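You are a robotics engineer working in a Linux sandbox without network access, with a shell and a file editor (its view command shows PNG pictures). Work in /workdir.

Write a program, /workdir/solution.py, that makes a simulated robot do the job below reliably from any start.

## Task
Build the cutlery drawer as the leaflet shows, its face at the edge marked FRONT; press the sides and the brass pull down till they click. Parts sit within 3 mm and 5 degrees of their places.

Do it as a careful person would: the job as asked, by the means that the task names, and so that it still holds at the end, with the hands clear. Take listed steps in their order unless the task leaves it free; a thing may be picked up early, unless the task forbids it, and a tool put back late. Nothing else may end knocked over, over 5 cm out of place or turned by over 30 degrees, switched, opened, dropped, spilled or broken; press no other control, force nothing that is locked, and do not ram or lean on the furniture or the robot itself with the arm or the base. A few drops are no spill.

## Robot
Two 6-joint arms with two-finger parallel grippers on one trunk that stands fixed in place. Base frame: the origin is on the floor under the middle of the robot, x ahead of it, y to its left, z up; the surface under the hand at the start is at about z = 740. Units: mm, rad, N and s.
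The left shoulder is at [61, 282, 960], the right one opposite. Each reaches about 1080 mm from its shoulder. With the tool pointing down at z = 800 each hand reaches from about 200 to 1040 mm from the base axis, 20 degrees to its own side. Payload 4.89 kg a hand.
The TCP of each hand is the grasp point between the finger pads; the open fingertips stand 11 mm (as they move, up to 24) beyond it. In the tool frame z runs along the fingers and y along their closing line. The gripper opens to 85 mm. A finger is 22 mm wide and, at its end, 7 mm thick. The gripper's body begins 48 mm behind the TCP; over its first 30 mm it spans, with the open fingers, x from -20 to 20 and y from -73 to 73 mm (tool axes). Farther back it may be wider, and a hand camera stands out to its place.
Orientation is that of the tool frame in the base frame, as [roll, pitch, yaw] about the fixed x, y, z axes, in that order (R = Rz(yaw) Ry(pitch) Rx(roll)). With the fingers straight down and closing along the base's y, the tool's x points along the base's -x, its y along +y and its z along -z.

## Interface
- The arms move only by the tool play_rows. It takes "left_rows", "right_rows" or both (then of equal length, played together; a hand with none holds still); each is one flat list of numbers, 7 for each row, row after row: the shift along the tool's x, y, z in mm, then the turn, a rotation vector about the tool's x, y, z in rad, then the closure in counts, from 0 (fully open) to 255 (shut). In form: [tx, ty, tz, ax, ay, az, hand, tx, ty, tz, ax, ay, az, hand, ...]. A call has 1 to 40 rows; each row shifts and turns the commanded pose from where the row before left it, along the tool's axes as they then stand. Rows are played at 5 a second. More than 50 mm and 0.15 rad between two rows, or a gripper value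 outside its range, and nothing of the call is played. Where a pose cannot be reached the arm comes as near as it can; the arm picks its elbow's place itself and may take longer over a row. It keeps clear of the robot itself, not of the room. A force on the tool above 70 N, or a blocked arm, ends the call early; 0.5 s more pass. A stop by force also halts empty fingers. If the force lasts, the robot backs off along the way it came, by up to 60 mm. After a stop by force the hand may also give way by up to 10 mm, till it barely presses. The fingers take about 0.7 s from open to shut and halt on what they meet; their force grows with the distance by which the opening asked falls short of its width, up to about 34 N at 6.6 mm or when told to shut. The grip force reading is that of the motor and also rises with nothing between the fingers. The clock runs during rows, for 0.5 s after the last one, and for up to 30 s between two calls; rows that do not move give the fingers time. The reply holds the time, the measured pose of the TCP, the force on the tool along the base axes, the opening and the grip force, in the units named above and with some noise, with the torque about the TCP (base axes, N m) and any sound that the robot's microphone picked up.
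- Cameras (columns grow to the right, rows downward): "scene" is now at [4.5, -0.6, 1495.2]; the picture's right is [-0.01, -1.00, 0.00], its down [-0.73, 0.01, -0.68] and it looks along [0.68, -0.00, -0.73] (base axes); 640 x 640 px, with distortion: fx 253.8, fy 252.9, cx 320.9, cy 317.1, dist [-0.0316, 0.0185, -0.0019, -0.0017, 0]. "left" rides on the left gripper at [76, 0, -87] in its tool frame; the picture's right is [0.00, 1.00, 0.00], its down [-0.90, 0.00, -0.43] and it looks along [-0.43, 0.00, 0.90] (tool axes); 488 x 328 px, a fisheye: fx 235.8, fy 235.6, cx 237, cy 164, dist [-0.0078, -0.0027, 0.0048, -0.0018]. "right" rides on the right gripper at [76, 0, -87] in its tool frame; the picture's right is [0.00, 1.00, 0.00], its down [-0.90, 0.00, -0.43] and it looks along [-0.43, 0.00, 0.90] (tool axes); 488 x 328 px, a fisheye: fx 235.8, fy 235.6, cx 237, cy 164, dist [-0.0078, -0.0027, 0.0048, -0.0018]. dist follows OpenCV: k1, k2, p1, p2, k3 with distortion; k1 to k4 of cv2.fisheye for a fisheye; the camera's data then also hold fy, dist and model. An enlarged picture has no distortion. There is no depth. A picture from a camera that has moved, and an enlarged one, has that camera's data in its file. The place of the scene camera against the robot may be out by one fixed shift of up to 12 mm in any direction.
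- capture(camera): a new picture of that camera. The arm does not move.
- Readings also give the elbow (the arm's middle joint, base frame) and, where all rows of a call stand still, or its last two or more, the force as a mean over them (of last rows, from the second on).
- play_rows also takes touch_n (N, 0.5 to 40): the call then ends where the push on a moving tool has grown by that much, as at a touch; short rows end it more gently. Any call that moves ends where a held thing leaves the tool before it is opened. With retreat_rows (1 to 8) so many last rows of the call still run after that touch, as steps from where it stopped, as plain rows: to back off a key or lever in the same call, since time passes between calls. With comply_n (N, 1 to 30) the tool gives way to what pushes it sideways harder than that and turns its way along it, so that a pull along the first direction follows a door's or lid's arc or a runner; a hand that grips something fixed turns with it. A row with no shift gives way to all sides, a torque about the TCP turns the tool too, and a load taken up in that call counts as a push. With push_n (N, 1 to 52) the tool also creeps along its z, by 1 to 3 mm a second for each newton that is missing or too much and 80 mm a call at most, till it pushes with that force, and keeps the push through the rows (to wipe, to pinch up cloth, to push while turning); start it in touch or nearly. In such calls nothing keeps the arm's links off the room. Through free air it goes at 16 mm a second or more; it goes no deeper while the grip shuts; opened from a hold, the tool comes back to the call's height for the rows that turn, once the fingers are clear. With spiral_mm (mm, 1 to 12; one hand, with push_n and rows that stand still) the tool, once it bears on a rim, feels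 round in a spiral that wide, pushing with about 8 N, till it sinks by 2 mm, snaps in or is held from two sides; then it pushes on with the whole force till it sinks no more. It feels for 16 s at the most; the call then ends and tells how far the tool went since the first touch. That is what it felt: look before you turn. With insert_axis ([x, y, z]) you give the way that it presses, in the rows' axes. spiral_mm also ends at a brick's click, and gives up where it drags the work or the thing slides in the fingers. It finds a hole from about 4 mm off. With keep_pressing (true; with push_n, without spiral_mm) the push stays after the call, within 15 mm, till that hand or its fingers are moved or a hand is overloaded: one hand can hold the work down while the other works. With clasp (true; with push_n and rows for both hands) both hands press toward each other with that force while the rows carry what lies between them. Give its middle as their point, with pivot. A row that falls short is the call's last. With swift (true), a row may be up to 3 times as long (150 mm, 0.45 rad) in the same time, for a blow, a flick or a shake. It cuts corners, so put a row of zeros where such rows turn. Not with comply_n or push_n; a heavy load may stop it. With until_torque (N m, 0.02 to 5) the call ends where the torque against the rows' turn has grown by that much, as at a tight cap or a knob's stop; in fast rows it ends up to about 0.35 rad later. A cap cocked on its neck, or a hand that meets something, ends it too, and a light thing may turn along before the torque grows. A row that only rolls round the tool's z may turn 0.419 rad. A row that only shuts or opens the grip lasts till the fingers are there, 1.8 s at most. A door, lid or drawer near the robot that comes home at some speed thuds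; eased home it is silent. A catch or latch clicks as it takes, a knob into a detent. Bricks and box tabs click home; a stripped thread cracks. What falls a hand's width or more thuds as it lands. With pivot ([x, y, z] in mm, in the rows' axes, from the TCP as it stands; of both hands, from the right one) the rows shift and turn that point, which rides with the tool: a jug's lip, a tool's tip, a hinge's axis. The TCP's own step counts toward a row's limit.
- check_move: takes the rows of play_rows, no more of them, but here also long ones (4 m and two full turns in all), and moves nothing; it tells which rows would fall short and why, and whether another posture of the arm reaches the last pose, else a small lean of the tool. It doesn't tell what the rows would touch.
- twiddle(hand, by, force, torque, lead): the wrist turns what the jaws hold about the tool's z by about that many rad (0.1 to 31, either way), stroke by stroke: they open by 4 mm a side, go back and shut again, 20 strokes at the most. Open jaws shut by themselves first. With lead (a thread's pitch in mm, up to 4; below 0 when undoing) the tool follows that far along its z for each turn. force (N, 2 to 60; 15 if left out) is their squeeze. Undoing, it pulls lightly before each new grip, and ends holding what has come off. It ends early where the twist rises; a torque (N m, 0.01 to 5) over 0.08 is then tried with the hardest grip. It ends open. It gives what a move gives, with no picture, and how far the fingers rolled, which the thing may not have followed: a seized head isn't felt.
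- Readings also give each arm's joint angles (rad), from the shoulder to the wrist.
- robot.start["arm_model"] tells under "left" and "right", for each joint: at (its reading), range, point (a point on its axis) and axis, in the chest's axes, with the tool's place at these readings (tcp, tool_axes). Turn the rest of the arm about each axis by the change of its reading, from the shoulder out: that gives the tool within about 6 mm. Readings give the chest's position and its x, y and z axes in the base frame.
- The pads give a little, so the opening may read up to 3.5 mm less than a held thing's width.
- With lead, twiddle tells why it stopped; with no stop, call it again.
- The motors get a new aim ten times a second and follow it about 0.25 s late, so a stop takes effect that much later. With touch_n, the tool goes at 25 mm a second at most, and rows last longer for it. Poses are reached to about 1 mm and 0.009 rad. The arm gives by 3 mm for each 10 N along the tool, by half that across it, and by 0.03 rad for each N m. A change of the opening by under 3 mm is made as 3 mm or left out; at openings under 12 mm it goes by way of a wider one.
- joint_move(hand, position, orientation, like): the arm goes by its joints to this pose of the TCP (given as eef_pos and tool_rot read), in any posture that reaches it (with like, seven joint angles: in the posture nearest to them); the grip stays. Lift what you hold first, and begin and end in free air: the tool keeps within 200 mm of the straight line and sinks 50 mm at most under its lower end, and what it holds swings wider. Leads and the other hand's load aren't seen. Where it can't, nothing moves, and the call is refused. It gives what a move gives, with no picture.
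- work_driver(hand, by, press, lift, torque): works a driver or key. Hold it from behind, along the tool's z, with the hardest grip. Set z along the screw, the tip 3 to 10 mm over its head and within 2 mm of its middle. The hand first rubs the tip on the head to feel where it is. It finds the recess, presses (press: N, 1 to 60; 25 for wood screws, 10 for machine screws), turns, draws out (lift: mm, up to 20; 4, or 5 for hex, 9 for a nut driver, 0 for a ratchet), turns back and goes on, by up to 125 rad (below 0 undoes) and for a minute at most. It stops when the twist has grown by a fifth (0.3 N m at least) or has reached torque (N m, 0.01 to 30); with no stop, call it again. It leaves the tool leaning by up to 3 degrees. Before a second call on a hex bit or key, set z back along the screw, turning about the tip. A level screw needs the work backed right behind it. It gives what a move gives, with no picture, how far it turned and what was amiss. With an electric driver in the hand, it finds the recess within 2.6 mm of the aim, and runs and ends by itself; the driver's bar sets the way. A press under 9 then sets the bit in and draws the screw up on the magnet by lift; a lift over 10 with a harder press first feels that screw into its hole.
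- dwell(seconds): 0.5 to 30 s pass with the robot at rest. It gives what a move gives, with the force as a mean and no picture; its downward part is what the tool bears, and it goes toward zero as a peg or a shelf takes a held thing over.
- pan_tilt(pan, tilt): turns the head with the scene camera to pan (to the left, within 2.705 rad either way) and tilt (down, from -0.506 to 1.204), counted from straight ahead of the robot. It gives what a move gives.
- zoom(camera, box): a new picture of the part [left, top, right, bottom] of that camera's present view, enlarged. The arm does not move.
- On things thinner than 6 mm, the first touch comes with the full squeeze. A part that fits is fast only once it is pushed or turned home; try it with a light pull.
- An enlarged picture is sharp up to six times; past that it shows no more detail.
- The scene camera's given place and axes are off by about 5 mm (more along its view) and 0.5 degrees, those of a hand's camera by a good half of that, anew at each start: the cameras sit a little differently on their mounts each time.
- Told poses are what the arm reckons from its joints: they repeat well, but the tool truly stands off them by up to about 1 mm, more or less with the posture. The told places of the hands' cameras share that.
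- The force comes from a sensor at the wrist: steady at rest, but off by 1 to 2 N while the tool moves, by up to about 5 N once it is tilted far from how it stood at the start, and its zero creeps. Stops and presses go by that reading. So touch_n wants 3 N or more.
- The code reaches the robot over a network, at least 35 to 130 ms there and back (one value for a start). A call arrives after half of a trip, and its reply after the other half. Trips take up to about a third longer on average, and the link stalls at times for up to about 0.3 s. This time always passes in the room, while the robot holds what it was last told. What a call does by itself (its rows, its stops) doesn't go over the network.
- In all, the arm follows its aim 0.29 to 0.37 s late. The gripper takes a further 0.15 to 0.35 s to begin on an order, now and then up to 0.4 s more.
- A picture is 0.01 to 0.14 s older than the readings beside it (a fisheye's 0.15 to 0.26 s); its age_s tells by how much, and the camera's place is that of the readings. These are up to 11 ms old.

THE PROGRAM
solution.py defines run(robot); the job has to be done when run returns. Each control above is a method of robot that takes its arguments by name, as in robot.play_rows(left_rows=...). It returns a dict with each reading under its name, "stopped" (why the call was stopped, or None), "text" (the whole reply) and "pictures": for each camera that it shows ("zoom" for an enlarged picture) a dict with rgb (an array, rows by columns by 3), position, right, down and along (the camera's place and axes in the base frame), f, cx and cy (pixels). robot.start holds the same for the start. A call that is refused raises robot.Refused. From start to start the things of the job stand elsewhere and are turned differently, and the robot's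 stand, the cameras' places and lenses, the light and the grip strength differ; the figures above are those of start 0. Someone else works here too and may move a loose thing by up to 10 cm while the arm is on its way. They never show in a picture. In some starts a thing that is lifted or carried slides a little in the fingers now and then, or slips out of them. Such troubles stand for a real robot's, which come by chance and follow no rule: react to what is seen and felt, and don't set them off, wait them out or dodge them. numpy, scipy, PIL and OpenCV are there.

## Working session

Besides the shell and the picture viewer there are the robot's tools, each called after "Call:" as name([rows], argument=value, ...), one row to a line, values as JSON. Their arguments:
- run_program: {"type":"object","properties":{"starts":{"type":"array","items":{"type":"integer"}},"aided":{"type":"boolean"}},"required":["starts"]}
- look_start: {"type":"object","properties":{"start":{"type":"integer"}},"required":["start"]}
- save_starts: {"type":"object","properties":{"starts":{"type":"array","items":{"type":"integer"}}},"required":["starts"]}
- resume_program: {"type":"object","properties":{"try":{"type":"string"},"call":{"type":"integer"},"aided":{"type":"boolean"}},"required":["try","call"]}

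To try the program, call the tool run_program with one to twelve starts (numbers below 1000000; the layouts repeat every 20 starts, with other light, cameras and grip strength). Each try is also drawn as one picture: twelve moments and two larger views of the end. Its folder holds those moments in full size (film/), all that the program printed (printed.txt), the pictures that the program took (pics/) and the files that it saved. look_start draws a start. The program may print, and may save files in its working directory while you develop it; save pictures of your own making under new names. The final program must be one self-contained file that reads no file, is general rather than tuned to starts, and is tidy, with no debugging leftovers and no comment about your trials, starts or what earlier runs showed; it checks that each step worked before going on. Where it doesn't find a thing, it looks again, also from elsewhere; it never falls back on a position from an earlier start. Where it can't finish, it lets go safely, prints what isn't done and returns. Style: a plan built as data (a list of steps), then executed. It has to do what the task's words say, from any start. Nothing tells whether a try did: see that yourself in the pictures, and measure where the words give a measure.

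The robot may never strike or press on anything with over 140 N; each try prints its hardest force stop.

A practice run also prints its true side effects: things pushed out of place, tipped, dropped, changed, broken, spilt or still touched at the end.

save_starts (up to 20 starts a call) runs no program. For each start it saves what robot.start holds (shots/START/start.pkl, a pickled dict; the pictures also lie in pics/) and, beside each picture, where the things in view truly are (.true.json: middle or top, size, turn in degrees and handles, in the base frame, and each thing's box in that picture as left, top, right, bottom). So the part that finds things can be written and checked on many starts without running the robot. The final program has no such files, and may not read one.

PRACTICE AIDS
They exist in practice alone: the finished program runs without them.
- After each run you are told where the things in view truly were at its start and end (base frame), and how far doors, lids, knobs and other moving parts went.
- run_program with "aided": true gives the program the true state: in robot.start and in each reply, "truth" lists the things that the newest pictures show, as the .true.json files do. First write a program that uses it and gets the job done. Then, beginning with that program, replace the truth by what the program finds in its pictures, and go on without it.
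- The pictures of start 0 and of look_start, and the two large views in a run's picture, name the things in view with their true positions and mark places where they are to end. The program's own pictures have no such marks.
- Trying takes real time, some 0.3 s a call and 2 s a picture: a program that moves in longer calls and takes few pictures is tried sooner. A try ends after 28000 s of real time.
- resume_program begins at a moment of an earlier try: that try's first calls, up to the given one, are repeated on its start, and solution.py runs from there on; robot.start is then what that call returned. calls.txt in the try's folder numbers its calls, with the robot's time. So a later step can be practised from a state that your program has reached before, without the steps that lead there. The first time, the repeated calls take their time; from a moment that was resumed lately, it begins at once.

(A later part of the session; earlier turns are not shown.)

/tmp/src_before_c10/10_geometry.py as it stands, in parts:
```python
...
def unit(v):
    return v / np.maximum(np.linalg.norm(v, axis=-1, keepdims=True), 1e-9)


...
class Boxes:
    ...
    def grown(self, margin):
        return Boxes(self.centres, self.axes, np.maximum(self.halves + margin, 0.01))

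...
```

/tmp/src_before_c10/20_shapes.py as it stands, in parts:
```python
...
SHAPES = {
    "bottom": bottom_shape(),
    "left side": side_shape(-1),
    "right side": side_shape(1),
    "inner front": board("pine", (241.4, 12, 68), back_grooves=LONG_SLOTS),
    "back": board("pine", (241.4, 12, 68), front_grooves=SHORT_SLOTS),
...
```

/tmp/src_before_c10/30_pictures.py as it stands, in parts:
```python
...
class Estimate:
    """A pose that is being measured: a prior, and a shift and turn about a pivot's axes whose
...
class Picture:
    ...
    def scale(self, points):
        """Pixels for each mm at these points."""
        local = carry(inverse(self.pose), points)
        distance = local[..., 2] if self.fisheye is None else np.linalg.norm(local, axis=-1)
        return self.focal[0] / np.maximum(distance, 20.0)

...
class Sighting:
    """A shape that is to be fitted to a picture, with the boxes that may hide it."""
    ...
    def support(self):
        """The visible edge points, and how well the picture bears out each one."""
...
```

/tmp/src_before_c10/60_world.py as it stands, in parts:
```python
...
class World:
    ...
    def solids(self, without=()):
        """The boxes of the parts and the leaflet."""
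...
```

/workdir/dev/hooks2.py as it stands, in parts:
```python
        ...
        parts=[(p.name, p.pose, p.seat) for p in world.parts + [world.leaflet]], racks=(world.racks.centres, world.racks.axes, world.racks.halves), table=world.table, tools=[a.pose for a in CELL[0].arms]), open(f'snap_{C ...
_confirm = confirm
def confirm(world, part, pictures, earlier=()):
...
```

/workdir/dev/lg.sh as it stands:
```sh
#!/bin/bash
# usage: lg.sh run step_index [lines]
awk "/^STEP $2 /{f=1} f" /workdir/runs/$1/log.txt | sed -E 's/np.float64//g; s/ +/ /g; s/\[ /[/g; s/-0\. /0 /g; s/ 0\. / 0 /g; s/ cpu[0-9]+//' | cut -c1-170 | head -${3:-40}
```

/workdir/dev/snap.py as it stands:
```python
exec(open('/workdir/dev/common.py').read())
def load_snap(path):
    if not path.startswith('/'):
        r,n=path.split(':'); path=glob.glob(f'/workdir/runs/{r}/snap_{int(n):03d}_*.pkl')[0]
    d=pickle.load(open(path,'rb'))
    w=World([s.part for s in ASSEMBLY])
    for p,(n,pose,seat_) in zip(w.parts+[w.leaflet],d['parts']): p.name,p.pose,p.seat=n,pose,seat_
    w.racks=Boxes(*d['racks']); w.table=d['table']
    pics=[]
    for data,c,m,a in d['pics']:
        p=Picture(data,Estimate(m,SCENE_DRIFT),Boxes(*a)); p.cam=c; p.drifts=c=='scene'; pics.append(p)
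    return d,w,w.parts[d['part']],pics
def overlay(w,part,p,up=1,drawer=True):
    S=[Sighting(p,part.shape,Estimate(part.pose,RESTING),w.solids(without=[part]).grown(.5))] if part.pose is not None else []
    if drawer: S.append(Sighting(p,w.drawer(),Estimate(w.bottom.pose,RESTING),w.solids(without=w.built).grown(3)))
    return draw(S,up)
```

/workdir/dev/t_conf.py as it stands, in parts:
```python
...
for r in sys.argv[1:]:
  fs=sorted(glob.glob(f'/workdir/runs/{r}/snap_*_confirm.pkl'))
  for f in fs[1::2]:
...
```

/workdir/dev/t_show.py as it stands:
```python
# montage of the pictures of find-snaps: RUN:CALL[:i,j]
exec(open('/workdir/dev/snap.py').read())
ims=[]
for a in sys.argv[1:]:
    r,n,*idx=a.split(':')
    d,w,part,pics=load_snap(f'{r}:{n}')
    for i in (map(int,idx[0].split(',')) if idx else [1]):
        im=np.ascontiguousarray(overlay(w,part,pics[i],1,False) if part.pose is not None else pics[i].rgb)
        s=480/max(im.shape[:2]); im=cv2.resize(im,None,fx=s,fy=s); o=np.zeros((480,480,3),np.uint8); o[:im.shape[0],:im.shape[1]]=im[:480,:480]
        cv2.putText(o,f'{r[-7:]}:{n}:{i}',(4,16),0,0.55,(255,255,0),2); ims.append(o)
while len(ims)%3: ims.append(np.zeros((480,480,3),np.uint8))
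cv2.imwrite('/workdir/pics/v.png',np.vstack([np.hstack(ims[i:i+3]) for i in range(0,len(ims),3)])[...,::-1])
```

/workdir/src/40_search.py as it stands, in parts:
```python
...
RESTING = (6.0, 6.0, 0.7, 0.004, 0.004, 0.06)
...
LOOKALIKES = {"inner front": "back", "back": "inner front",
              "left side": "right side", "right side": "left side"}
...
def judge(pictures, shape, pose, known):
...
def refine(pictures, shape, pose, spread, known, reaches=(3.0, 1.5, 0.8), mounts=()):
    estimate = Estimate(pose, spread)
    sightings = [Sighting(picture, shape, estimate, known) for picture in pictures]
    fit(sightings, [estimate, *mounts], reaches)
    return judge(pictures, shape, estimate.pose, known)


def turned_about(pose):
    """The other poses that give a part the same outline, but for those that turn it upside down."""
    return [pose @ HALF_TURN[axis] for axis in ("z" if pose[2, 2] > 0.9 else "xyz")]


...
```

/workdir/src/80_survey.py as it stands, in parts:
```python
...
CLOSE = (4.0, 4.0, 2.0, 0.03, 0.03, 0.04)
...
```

View /workdir/pics/v.png

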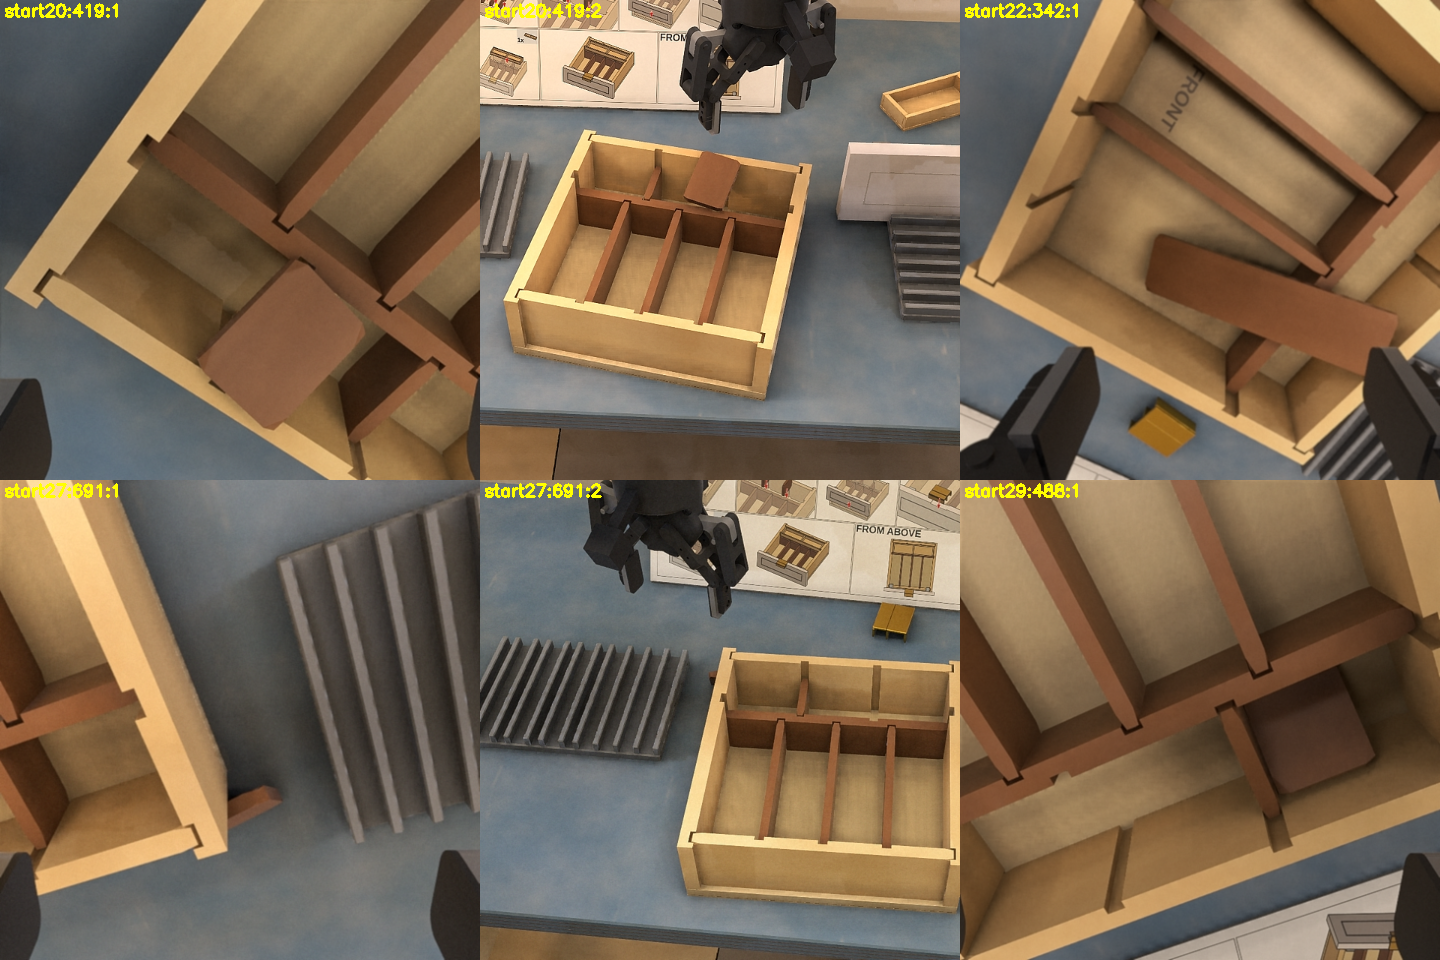

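```bash
cd /workdir && for a in "21 12" "26 12" "28 2" "23 13"; do set -- $a; echo "== $1"; bash dev/lg.sh 028_start$1 $2 400 | awk '/TESTDROP/{f=1} f' | grep -v "get_clear\|build_in\|look_for\|\] find" | head -32; done
```

```text
== 21
 TESTDROP face [814.65 -145.46 976.39] opening 0.0
SETBACK the face slipped out of the right hand
 found [((0.09), -59), ((0.37), 12), ((0.78), 243)]
 at [797.57 -113.51 749.61] up [0 1. 0.01] err None
[1256s #797] park face
[1256s #797] hand_over face 
[1256s #797] pick face
 scores ((0.75), (0.75))
 confirm [0.4 0 -0.4 0 -1.8 0 ] err None
 scores ((0.6), (0.39))
SETBACK the face isn't where it was
 found [None, ((0.33), -1), ((0.79), 247)]
 at [797.26 -113.51 749.87] up [0 1. 0.] err None
[1291s #809] park face
[1291s #809] hand_over face 
[1291s #809] pick face
 scores ((0.76), (0.76))
 confirm [0 0 -0.3 0 -1.4 0 ] err None
 scores ((0.59), (0.38))
SETBACK the face isn't where it was
 drawer 0.43
 found [None, ((0.32), -4), ((0.8), 250)]
 at [797.64 -113.51 749.56] up [0 1. -0.] err None
[1346s #830] park face
[1346s #830] hand_over face 
[1346s #830] pick face
 scores ((0.75), (0.75))
 confirm [0.5 0 -0.2 0 -0.3 0 ] err None
 scores ((0.58), (0.38))
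SETBACK the face isn't where it was
 found [None, ((0.31), -7), ((0.8), 248)]
 at [797.46 -113.53 749.7 ] up [0 1. 0.] err None
== 26
 TESTDROP face [716.31 -332.09 897. ] opening 0.0
SETBACK the face slipped out of the right hand
 found [((0.12), -83), ((0.41), 14), ((0.78), 359)]
 at [732.26 -374.36 771.32] up [0 1. -0.] err None
[1062s #560] park face
[1062s #560] hand_over face 
[1062s #560] pick face
 scores ((0.78), (0.78))
 confirm [0.5 0 0.3 -3.4 -2.9 2.8] err None
 scores ((0.78), (0.75))
 confirm [-0.2 0 -0.1 0.1 1.4 -0.3] err None
 call 570 play_rows | stopped in row 11 (right hand): the held thing left the tool; the commanded pose is now th | heard 
SETBACK the face slipped out of the right hand
 drawer 0.63
 found [((0.11), -166), ((0.15), -95), ((0.73), 285)]
 at [623.59 -339.14 772.99] up [0. 1. 0.] err None
[1119s #580] park face
[1119s #580] hand_over face 
[1119s #580] pick face
 scores ((0.79), (0.79))
SETBACK the face stands otherwise than it seemed
[1142s #583] park face
[1142s #583] park face
SETBACK no hand can take the face to its seat
 found [((0.85), 421), ((0.17), -119), ((0.85), 421)]
 at [624.22 -339.52 772.49] up [0. 1. -0.] err None
[1154s #588] park face
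[1154s #588] hand_over face 
[1154s #588] pick face
 scores ((0.9), (0.9))
SETBACK the face stands otherwise than it seemed
 drawer 0.64
== 28
 TESTDROP left side [808.57 135.71 896.51] opening 0.0
SETBACK the left side slipped out of the left hand
 found [((0.17), -84), ((0.54), 67), ((0.86), 339)]
 at [824.78 172.83 773.22] up [0. -0.99 0.14] err None
[381s #193] park left side
[381s #193] park left side
SETBACK no hand can take the left side to its seat
 found [((0.82), 453), None, ((0.82), 453)]
 at [824.79 172.93 773.02] up [0. -0.99 0.14] err None
 found [((0.31), -11), ((0.78), 295), ((0.84), 351)]
 at [815.79 120.6 784.24] up [0. 0.14 0.99] err None
 found [((0.37), 15), ((0.82), 192), ((0.91), 202)]
 at [818.17 212.33 771.44] up [0. 0.13 0.99] err None
[404s #207] park left side
[404s #207] park left side
SETBACK no hand can take the left side to its seat
 drawer 0.88
 found [((0.8), 437), None, ((0.71), 356)]
 at [825. 173.01 772.86] up [0. -0.99 0.13] err None
 found [((0.85), 353), ((0.77), 286), ((0.85), 353)]
 at [815.6 120.49 784.73] up [0 0.14 0.99] err None
 found [((0.83), 175), ((0.76), 166), ((0.83), 176)]
 at [818.17 212.3 771.2 ] up [0. 0.13 0.99] err None
[439s #224] park left side
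[439s #224] park left side
SETBACK no hand can take the left side to its seat
 found [((0.83), 465), None, ((0.83), 465)]
 at [825. 172.89 772.91] up [0. -0.99 0.13] err None
 found [((0.84), 343), ((0.77), 281), ((0.84), 342)]
 at [815.64 120.66 783.89] up [0 0.13 0.99] err None
 found [((0.64), 107), ((0.8), 184), ((0.51), 69)]
 at [816.61 211.45 772.31] up [0. -0.16 0.99] err None
== 23
 TESTDROP pull [812.48 270.67 837.5 ] opening 0.0
SETBACK the pull slipped out of the left hand
 found [((0.22), -51), ((0.37), 19), ((0.72), 172)]
 at [820.04 302.77 759.45] up [0. -0.02 1. ] err None
 found [((0.22), -106), ((0.4), 64), ((0.67), 299)]
 at [821.47 302.84 757.27] up [0 -0.02 1. ] err None
[1392s #847] park pull
[1392s #847] drag pull 
 found [((0.02), -133), ((0.42), 39), ((0.67), 154)]
 at [823.44 306.55 758.82] up [0.01 -0.03 1. ] err None
 found [((0.01), -258), ((0.42), 76), ((0.67), 305)]
 at [824.24 305.9 757.28] up [0. 0 1.] err None
[1427s #863] park pull
[1427s #863] drag pull 
 found [((0.02), -134), ((0.41), 36), ((0.67), 154)]
 at [826.41 305.97 757.37] up [0. 0.04 1. ] err None
 found [((0.01), -256), ((0.39), 52), ((0.67), 307)]
 at [826.9 305.96 757.45] up [-0.01 0.01 1. ] err None
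[1465s #880] park pull
[1465s #880] drag pull 
 found [((0.02), -133), ((0.42), 39), ((0.7), 168)]
 at [827.6 306.36 758.9 ] up [0.02 -0.02 1. ] err None
 found [((0.01), -258), ((0.4), 58), ((0.68), 310)]
 at [828.55 305.82 757.5 ] up [-0.01 0.01 1. ] err None
[1503s #898] park pull
[1503s #898] drag pull 
 found [((0.02), -129), ((0.41), 34), ((0.69), 162)]
 at [831.13 306.18 757.59] up [-0.01 0.01 1. ] err None
 found [((0.02), -255), ((0.41), 67), ((0.68), 314)]
 at [831.34 306.01 757.04] up [0 0 1.] err None
SETBACK no hand can take the pull to its seat
 found [((0.73), 181), ((0.36), 13), ((0.74), 181)]
```

```bash
cd /workdir && export OMP_NUM_THREADS=1 OPENBLAS_NUM_THREADS=1 && for s in 21 26 28 23; do ls runs/028_start$s | grep -E "find|confirm" | sed 's/snap_//; s/.pkl//; s/_find/f/; s/_confirm/c/' | sort -n | tail -32 | tr '\n' ' '; echo; done
```

```text
610c 622f 626c 628c 638c 640c 677c 680c 739c 745f 749c 752c 784c 786c 797f 800c 802c 809f 812c 814c 830f 833c 835c 842f 845c 847c 860f 863c 865c 872f 875c 877c 
270c 272c 301c 303c 330c 332c 344f 347c 349c 358c 360c 388c 390c 418c 420c 448c 450c 478c 481c 512c 515c 547c 549c 560f 563c 565c 580f 583c 588f 592c 601f 604c 
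052c 064f 069f 076f 083f 087c 090c 109c 111c 129c 132c 144f 147c 149c 179c 181c 193f 197f 202f 207f 216f 220f 224f 228f 232f 236f 246f 250f 254f 258f 262f 266f 
1030f 1043f 1047f 1060f 1064f 1068f 1081f 1085f 1099f 1103f 1117f 1121f 1134f 1138f 1147f 1160f 1164f 1177f 1181f 1194f 1199f 1212f 1216f 1220f 1234f 1238f 1251f 1255f 1268f 1272f 1285f 1289f 
```

```bash
cd /workdir && export OMP_NUM_THREADS=1 OPENBLAS_NUM_THREADS=1 && python3 dev/t_show.py 028_start21:802:0,1 028_start26:588:1 028_start26:592:0 028_start28:193:1 028_start23:1030:1
```

```text
(no output)
```

View /workdir/pics/v.png

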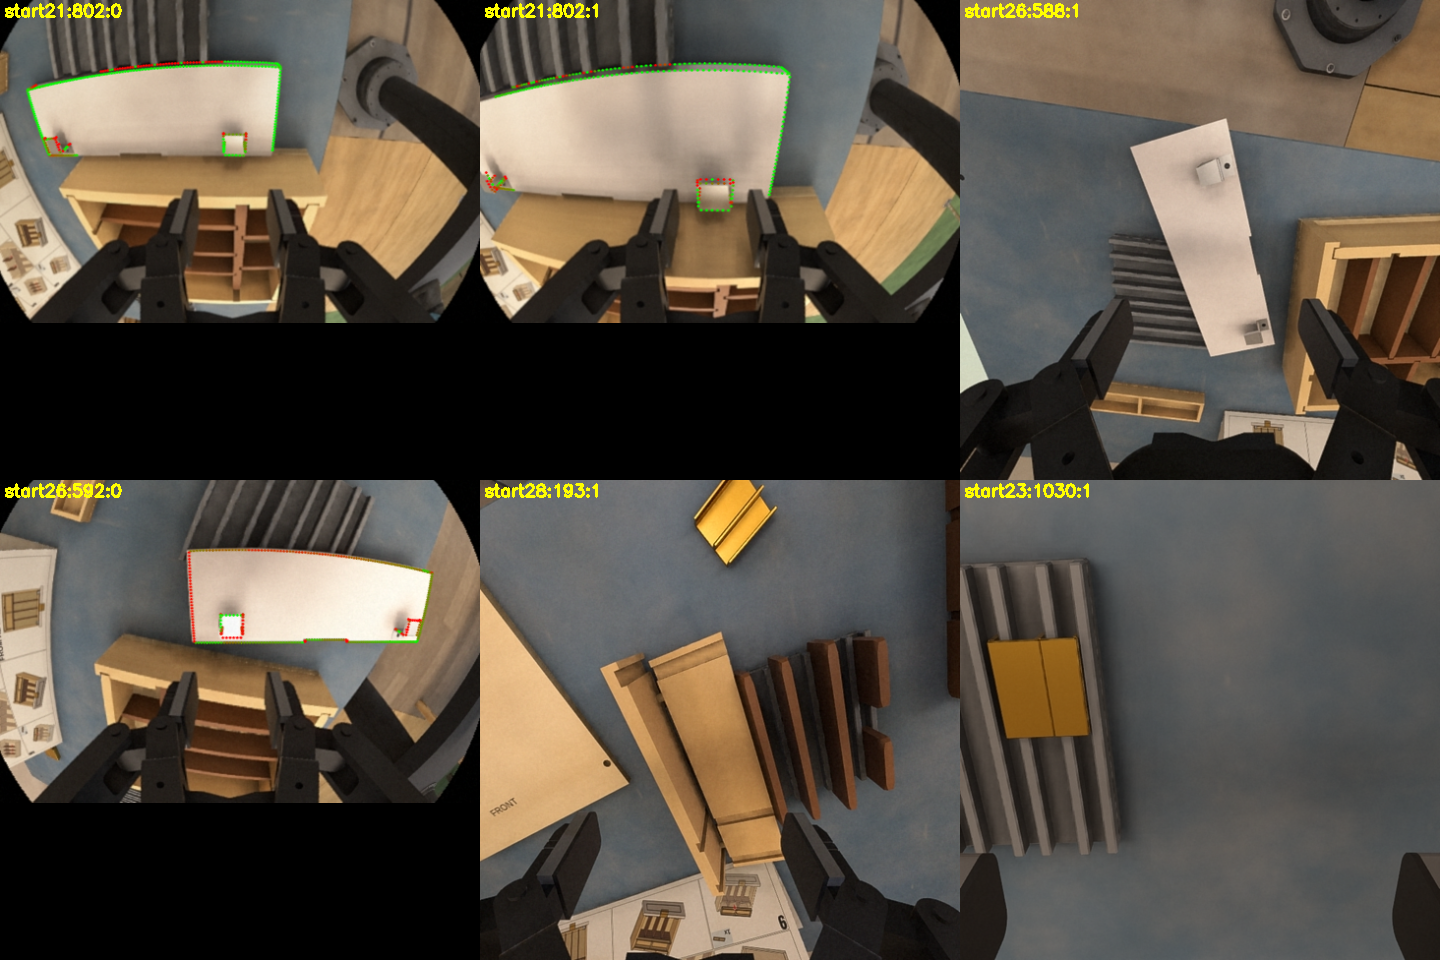

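```bash
cd /workdir && export OMP_NUM_THREADS=1 OPENBLAS_NUM_THREADS=1 && bash dev/lg.sh 028_start25 1 30 | grep -v "scores\|confirm" | head -18; bash dev/lg.sh 028_start24 1 50 | grep -v "scores\|confirm" | head -30;  bash dev/lg.sh 028_start20 1 50 | grep -v "scores\|confirm" | head -16
```

```text
STEP 1 #36 
[86s #36] prepare
site [-120. -20.]
[86s #36] park cross divider
[86s #36] pick cross divider
[114s #46] set_down right 
 part 0.81 [1.4 0.5 0.1 0 -0.5 0.2] err None
[124s #53] drag bottom 
 drawer 0.91
SETBACK the bottom isn't at its site
[144s #62] get_clear
[144s #62] prepare
site [0. 0.]
 drawer 0.91
STEP 2 #64 left side
[146s #64] build_in left side
[146s #64] pick left side
transfer left 0.017279156566926714
STEP 1 #80 
[191s #80] prepare
site [-96. 0.]
[191s #80] park cross divider
[191s #80] pick cross divider
[208s #89] set_down right 
 call 90 play_rows | stopped in row 4 (right hand): the held thing left the tool; the commanded pose is now the | heard 
SETBACK the cross divider slipped out of the right hand
[210s #90] get_clear
[210s #90] prepare
[210s #90] find cross divider
[210s #90] look_for cross divider 
 found [((0.12), -118), ((0.22), -65), ((0.84), 362)]
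 at [862.24 -243.31 755.62] up [-0.02 -0.95 -0.32] err None
site [-96. 0.]
[213s #95] park cross divider
[213s #95] pick cross divider
[230s #104] set_down right 
 part 0.86 [-0.2 -0.2 0.1 -0.1 0.2 2.5] err None
[240s #111] drag bottom 
 drawer 0.90
STEP 2 #121 left side
[260s #121] build_in left side
[260s #121] pick left side
transfer left 0.021451370550500424
[280s #132] insert left left side 
 TESTDROP left side [743.49 25.06 819.4 ] opening 0.0
SETBACK the left side slipped out of the left hand
[284s #134] get_clear
[287s #136] build_in left side
STEP 1 #34 
[63s #34] prepare
site [-144. -20.]
[63s #34] park cross divider
[63s #34] pick cross divider
[106s #46] set_down left 
 part 0.84 [-0.5 -0.5 -0.2 0.1 3.7 0.1] err None
[117s #54] drag bottom 
 drawer 0.90
SETBACK the bottom isn't at its site
[141s #64] get_clear
[141s #64] prepare
site [0. 40.]
[141s #64] drag bottom 
 drawer 0.90
STEP 2 #73 left side
```

```bash
cd /workdir && export OMP_NUM_THREADS=1 OPENBLAS_NUM_THREADS=1 && for a in "25 5" "27 2" "29 3"; do set -- $a; echo "== $1"; bash dev/lg.sh 028_start$1 $2 400 | awk '/TESTDROP/{f=1} f' | grep -v "get_clear\|build_in\|look_for\|\] find\|park" | head -26; done
```

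```text
== 25
 TESTDROP back [732.4 -123.06 878.4 ] opening 0.0
SETBACK the back slipped out of the right hand
 found [((0.08), -114), ((0.26), -33), ((0.6), 77)]
 at [544.73 87.6 871.25] up [0.04 -0.04 1. ] err None
 found [((0.14), -135), ((0.28), -27), ((0.4), 63)]
 at [562.7 96.4 855.53] up [0. 0.23 -0.97] err None
 found [((0.18), -144), ((0.28), -29), ((0.36), 41)]
 at [561.71 89.28 855.65] up [-0.01 -0.03 -1. ] err None
 found [((0.18), -171), ((0.29), -28), ((0.34), 15)]
 at [564.02 89.65 853.38] up [0 0.03 1. ] err None
 found [None, ((0.29), -10), ((0.51), 55)]
 at [537.82 -130.24 858.64] up [-0.01 0.01 -1. ] err None
 found [None, ((0.24), -61), ((0.37), 33)]
 at [528.36 -128.41 865.7 ] up [0 0.01 1. ] err None
 found [None, ((0.23), -109), ((0.36), 33)]
 at [566.31 90.49 851.95] up [-0.01 0.05 1. ] err None
 found [None, ((0.22), -165), ((0.38), 80)]
 at [566.11 90.49 852.63] up [0.01 -0.05 1. ] err None
 found [None, ((0.31), -13), ((0.41), 33)]
 at [502.04 -125.72 863.91] up [0.25 0.01 0.97] err None
 found [None, ((0.32), -6), ((0.34), 9)]
 at [504.07 -126.39 860.73] up [0.24 0.01 0.97] err None
 found [None, ((0.35), 26), ((0.32), -15)]
 at [645.37 -245.26 774.91] up [0 -0.01 1. ] err None
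 found [None, ((0.37), 73), ((0.32), -26)]
 at [645.42 -245.15 774.92] up [0. -0.01 1. ] err None
== 27
 TESTDROP left side [610.09 196.29 885.4 ] opening 0.0
SETBACK the left side slipped out of the left hand
 found [((0.24), -47), ((0.3), -19), ((0.89), 300)]
 at [654.57 189.73 758.84] up [0. 1. 0.01] err None
[185s #95] hand_over left side 
[185s #95] pick left side
 scores None
SETBACK the left side isn't where it was
 found [((0.89), 341), None, ((0.89), 337)]
 at [654.21 189.75 759.16] up [0. 1. 0.] err None
 found [((0.81), 315), ((0.81), 314), ((0.81), 315)]
 at [716.02 274.72 783.97] up [0. 0 1.] err None
[246s #112] hand_over left side 
[246s #112] pick left side
 scores None
SETBACK the left side isn't where it was
 drawer 0.65
 found [((0.88), 336), None, ((0.88), 331)]
 at [654.54 189.83 758.77] up [0. 1. 0.] err None
 found [((0.81), 320), ((0.81), 320), ((0.81), 320)]
 at [715.98 274.7 783.95] up [0. 0 1.] err None
[308s #130] hand_over left side 
[308s #130] pick left side
 scores ((0.83), (0.83))
 confirm [-0.7 0 -0.2 0 -0.7 0 ] err None
 scores ((0.88), (0.87))
== 29
 TESTDROP right side [661.91 -56.2 852.4 ] opening 0.0
SETBACK the right side slipped out of the left hand
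 found [((0.2), -75), ((0.41), 17), ((0.84), 455)]
 at [670.48 -53.09 758.98] up [0. 1. -0.] err None
[254s #143] hand_over right side 
[254s #143] pick right side
 scores ((0.68), (0.68))
 confirm [2.9 0 0.3 0 -0.1 0 ] err None
 scores ((0.84), (0.79))
SETBACK the right side stands otherwise than it seemed
[303s #153] hand_over right side 
[303s #153] pick right side
 scores ((0.85), (0.85))
 confirm [-0.2 0 0. 0 1. 0 ] err None
 scores ((0.88), (0.84))
 confirm [0.2 0 -0.1 0 -0.4 0 ] err None
 part 0.69 [6.8 -1.7 0.3 -0.3 -0.1 4.9] err None
 scores ((0.8), (0.8))
SETBACK the right side stands otherwise than it seemed
SETBACK there is no place to leave the right side
 drawer 0.86
[377s #175] hand_over right side 
[377s #175] pick right side
 part 0.59 [0.7 0.3 -0.7 0.2 0.1 1.2] err None
 scores ((0.73), (0.73))
 confirm [-0.6 -1.3 0.9 26. 17.5 -5.8] err None
```

```bash
cd /workdir && export OMP_NUM_THREADS=1 OPENBLAS_NUM_THREADS=1 && cat > dev/t_ev.py <<'E'
exec(open('/workdir/dev/snap.py').read())
def det(pics,shape,pose,known):
    W=S=0
    for p in pics:
        e,s=Sighting(p,shape,Estimate(pose,RESTING),known).support()
        wt=(np.where((unit(e.normals)[...,2]>0.4).any(1),1.0,0.35)*np.minimum(p.scale(e.points),1)**2)[e.details]
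        W+=wt.sum(); S+=wt@s[e.details]
    return '%3.0f/%.2f'%(W,S/max(W,1e-6))
for a in sys.argv[1:]:
    d,w,part,pics=load_snap(a); known=w.solids(without=[part]).grown(1.5)
    f=refine(pics,part.shape,part.pose,CLOSE,known)
    ways=[f.pose,*turned_about(f.pose)]
    print(a,part.name,len(pics),'%.2f'%f.score,[round(judge([p],part.shape,f.pose,known).score,2) for p in pics])
    for n in [part.name]+[LOOKALIKES[part.name]]*(part.name in LOOKALIKES) if part.name in LOOKALIKES else [part.name]:
        print('    ',n,' | '.join('%.0f %s'%(judge(pics,SHAPES[n],P,known).evidence,det(pics,SHAPES[n],P,known)) for P in ways))
E
ls runs/028_start27 runs/028_start29 runs/028_start25 runs/028_start23| grep confirm | sed 's/snap_//; s/_confirm.pkl//' | tr '\n' ' ' | cut -c1-900; echo; grep -n -B3 "isn't where it was\|otherwise" runs/028_start2[3569]/log.txt | grep -v "found\|  at\|scores\|confirm" | cut -c1-110 | head -40
```

```text
039 041 075 077 113 115 147 149 215 217 405 407 433 443 445 474 476 504 507 535 537 564 567 582 585 598 601 637 640 690 693 705 708 741 743 760 762 775 777 793 795 827 830 040 042 069 071 105 107 140 142 164 166 374 376 387 393 416 418 428 430 456 458 482 484 512 514 544 546 557 559 596 598 631 633 664 668 702 705 720 723 736 739 774 776 050 052 080 082 101 116 134 136 146 149 186 188 219 222 248 251 267 270 281 283 311 313 341 343 374 376 404 406 437 440 619 622 634 638 677 680 046 048 075 077 091 093 128 130 148 150 155 157 170 181 183 222 225 251 253 273 276 301 303 331 333 362 364 392 396 410 413 427 430 474 477 

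runs/028_start23/log.txt-259-[652s #429 cpu59] build_in cross divider
runs/028_start23/log.txt-260-[652s #429 cpu59] pick  cross divider
runs/028_start23/log.txt:262:SETBACK the cross divider isn't where it was
--
runs/028_start23/log.txt:479:SETBACK the face isn't where it was
--
runs/028_start25/log.txt-187-   part 0.68 [ 0.1 -0.  -0.5  0.  -0.3 -6. ] err None
runs/028_start25/log.txt:189:SETBACK the back isn't where it was
--
runs/028_start25/log.txt-194-[1042s #388 cpu479] pick  back
runs/028_start25/log.txt-195-   part 0.68 [ 0.8 -0.7  0.   0.  -0.3  2.7] err None
runs/028_start25/log.txt:197:SETBACK the back isn't where it was
--
runs/028_start26/log.txt-68-[308s #139 cpu116] hand_over left side   
runs/028_start26/log.txt-69-[308s #139 cpu116] pick  left side
runs/028_start26/log.txt:71:SETBACK the left side isn't where it was
--
runs/028_start26/log.txt-405-[1119s #580 cpu317] hand_over face   
runs/028_start26/log.txt-406-[1119s #580 cpu317] pick  face
runs/028_start26/log.txt:408:SETBACK the face stands otherwise than it seemed
--
runs/028_start26/log.txt-421-[1154s #588 cpu342] hand_over face   
runs/028_start26/log.txt-422-[1154s #588 cpu342] pick  face
runs/028_start26/log.txt:424:SETBACK the face stands otherwise than it seemed
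--
runs/028_start26/log.txt-434-[1193s #601 cpu360] hand_over face   
runs/028_start26/log.txt-435-[1193s #601 cpu360] pick  face
runs/028_start26/log.txt:437:SETBACK the face stands otherwise than it seemed
--
runs/028_start29/log.txt:93:SETBACK the right side stands otherwise than it seemed
--
runs/028_start29/log.txt-103-   part 0.69 [ 6.8 -1.7  0.3 -0.3 -0.1  4.9] err None
runs/028_start29/log.txt:105:SETBACK the right side stands otherwise than it seemed
```

```bash
cd /workdir && ls && wc -l src/*
```

```text
__pycache__
data
dev
log.txt
pics
runs
shots
solution.py
src
start0
    22 src/00_head.py
   169 src/10_geometry.py
   139 src/20_shapes.py
   245 src/30_pictures.py
   199 src/40_search.py
   227 src/50_arm.py
   154 src/60_world.py
   424 src/70_planning.py
   111 src/75_cell.py
   394 src/80_survey.py
   293 src/85_skills.py
    33 src/90_plan.py
   186 src/95_run.py
  2596 total
```

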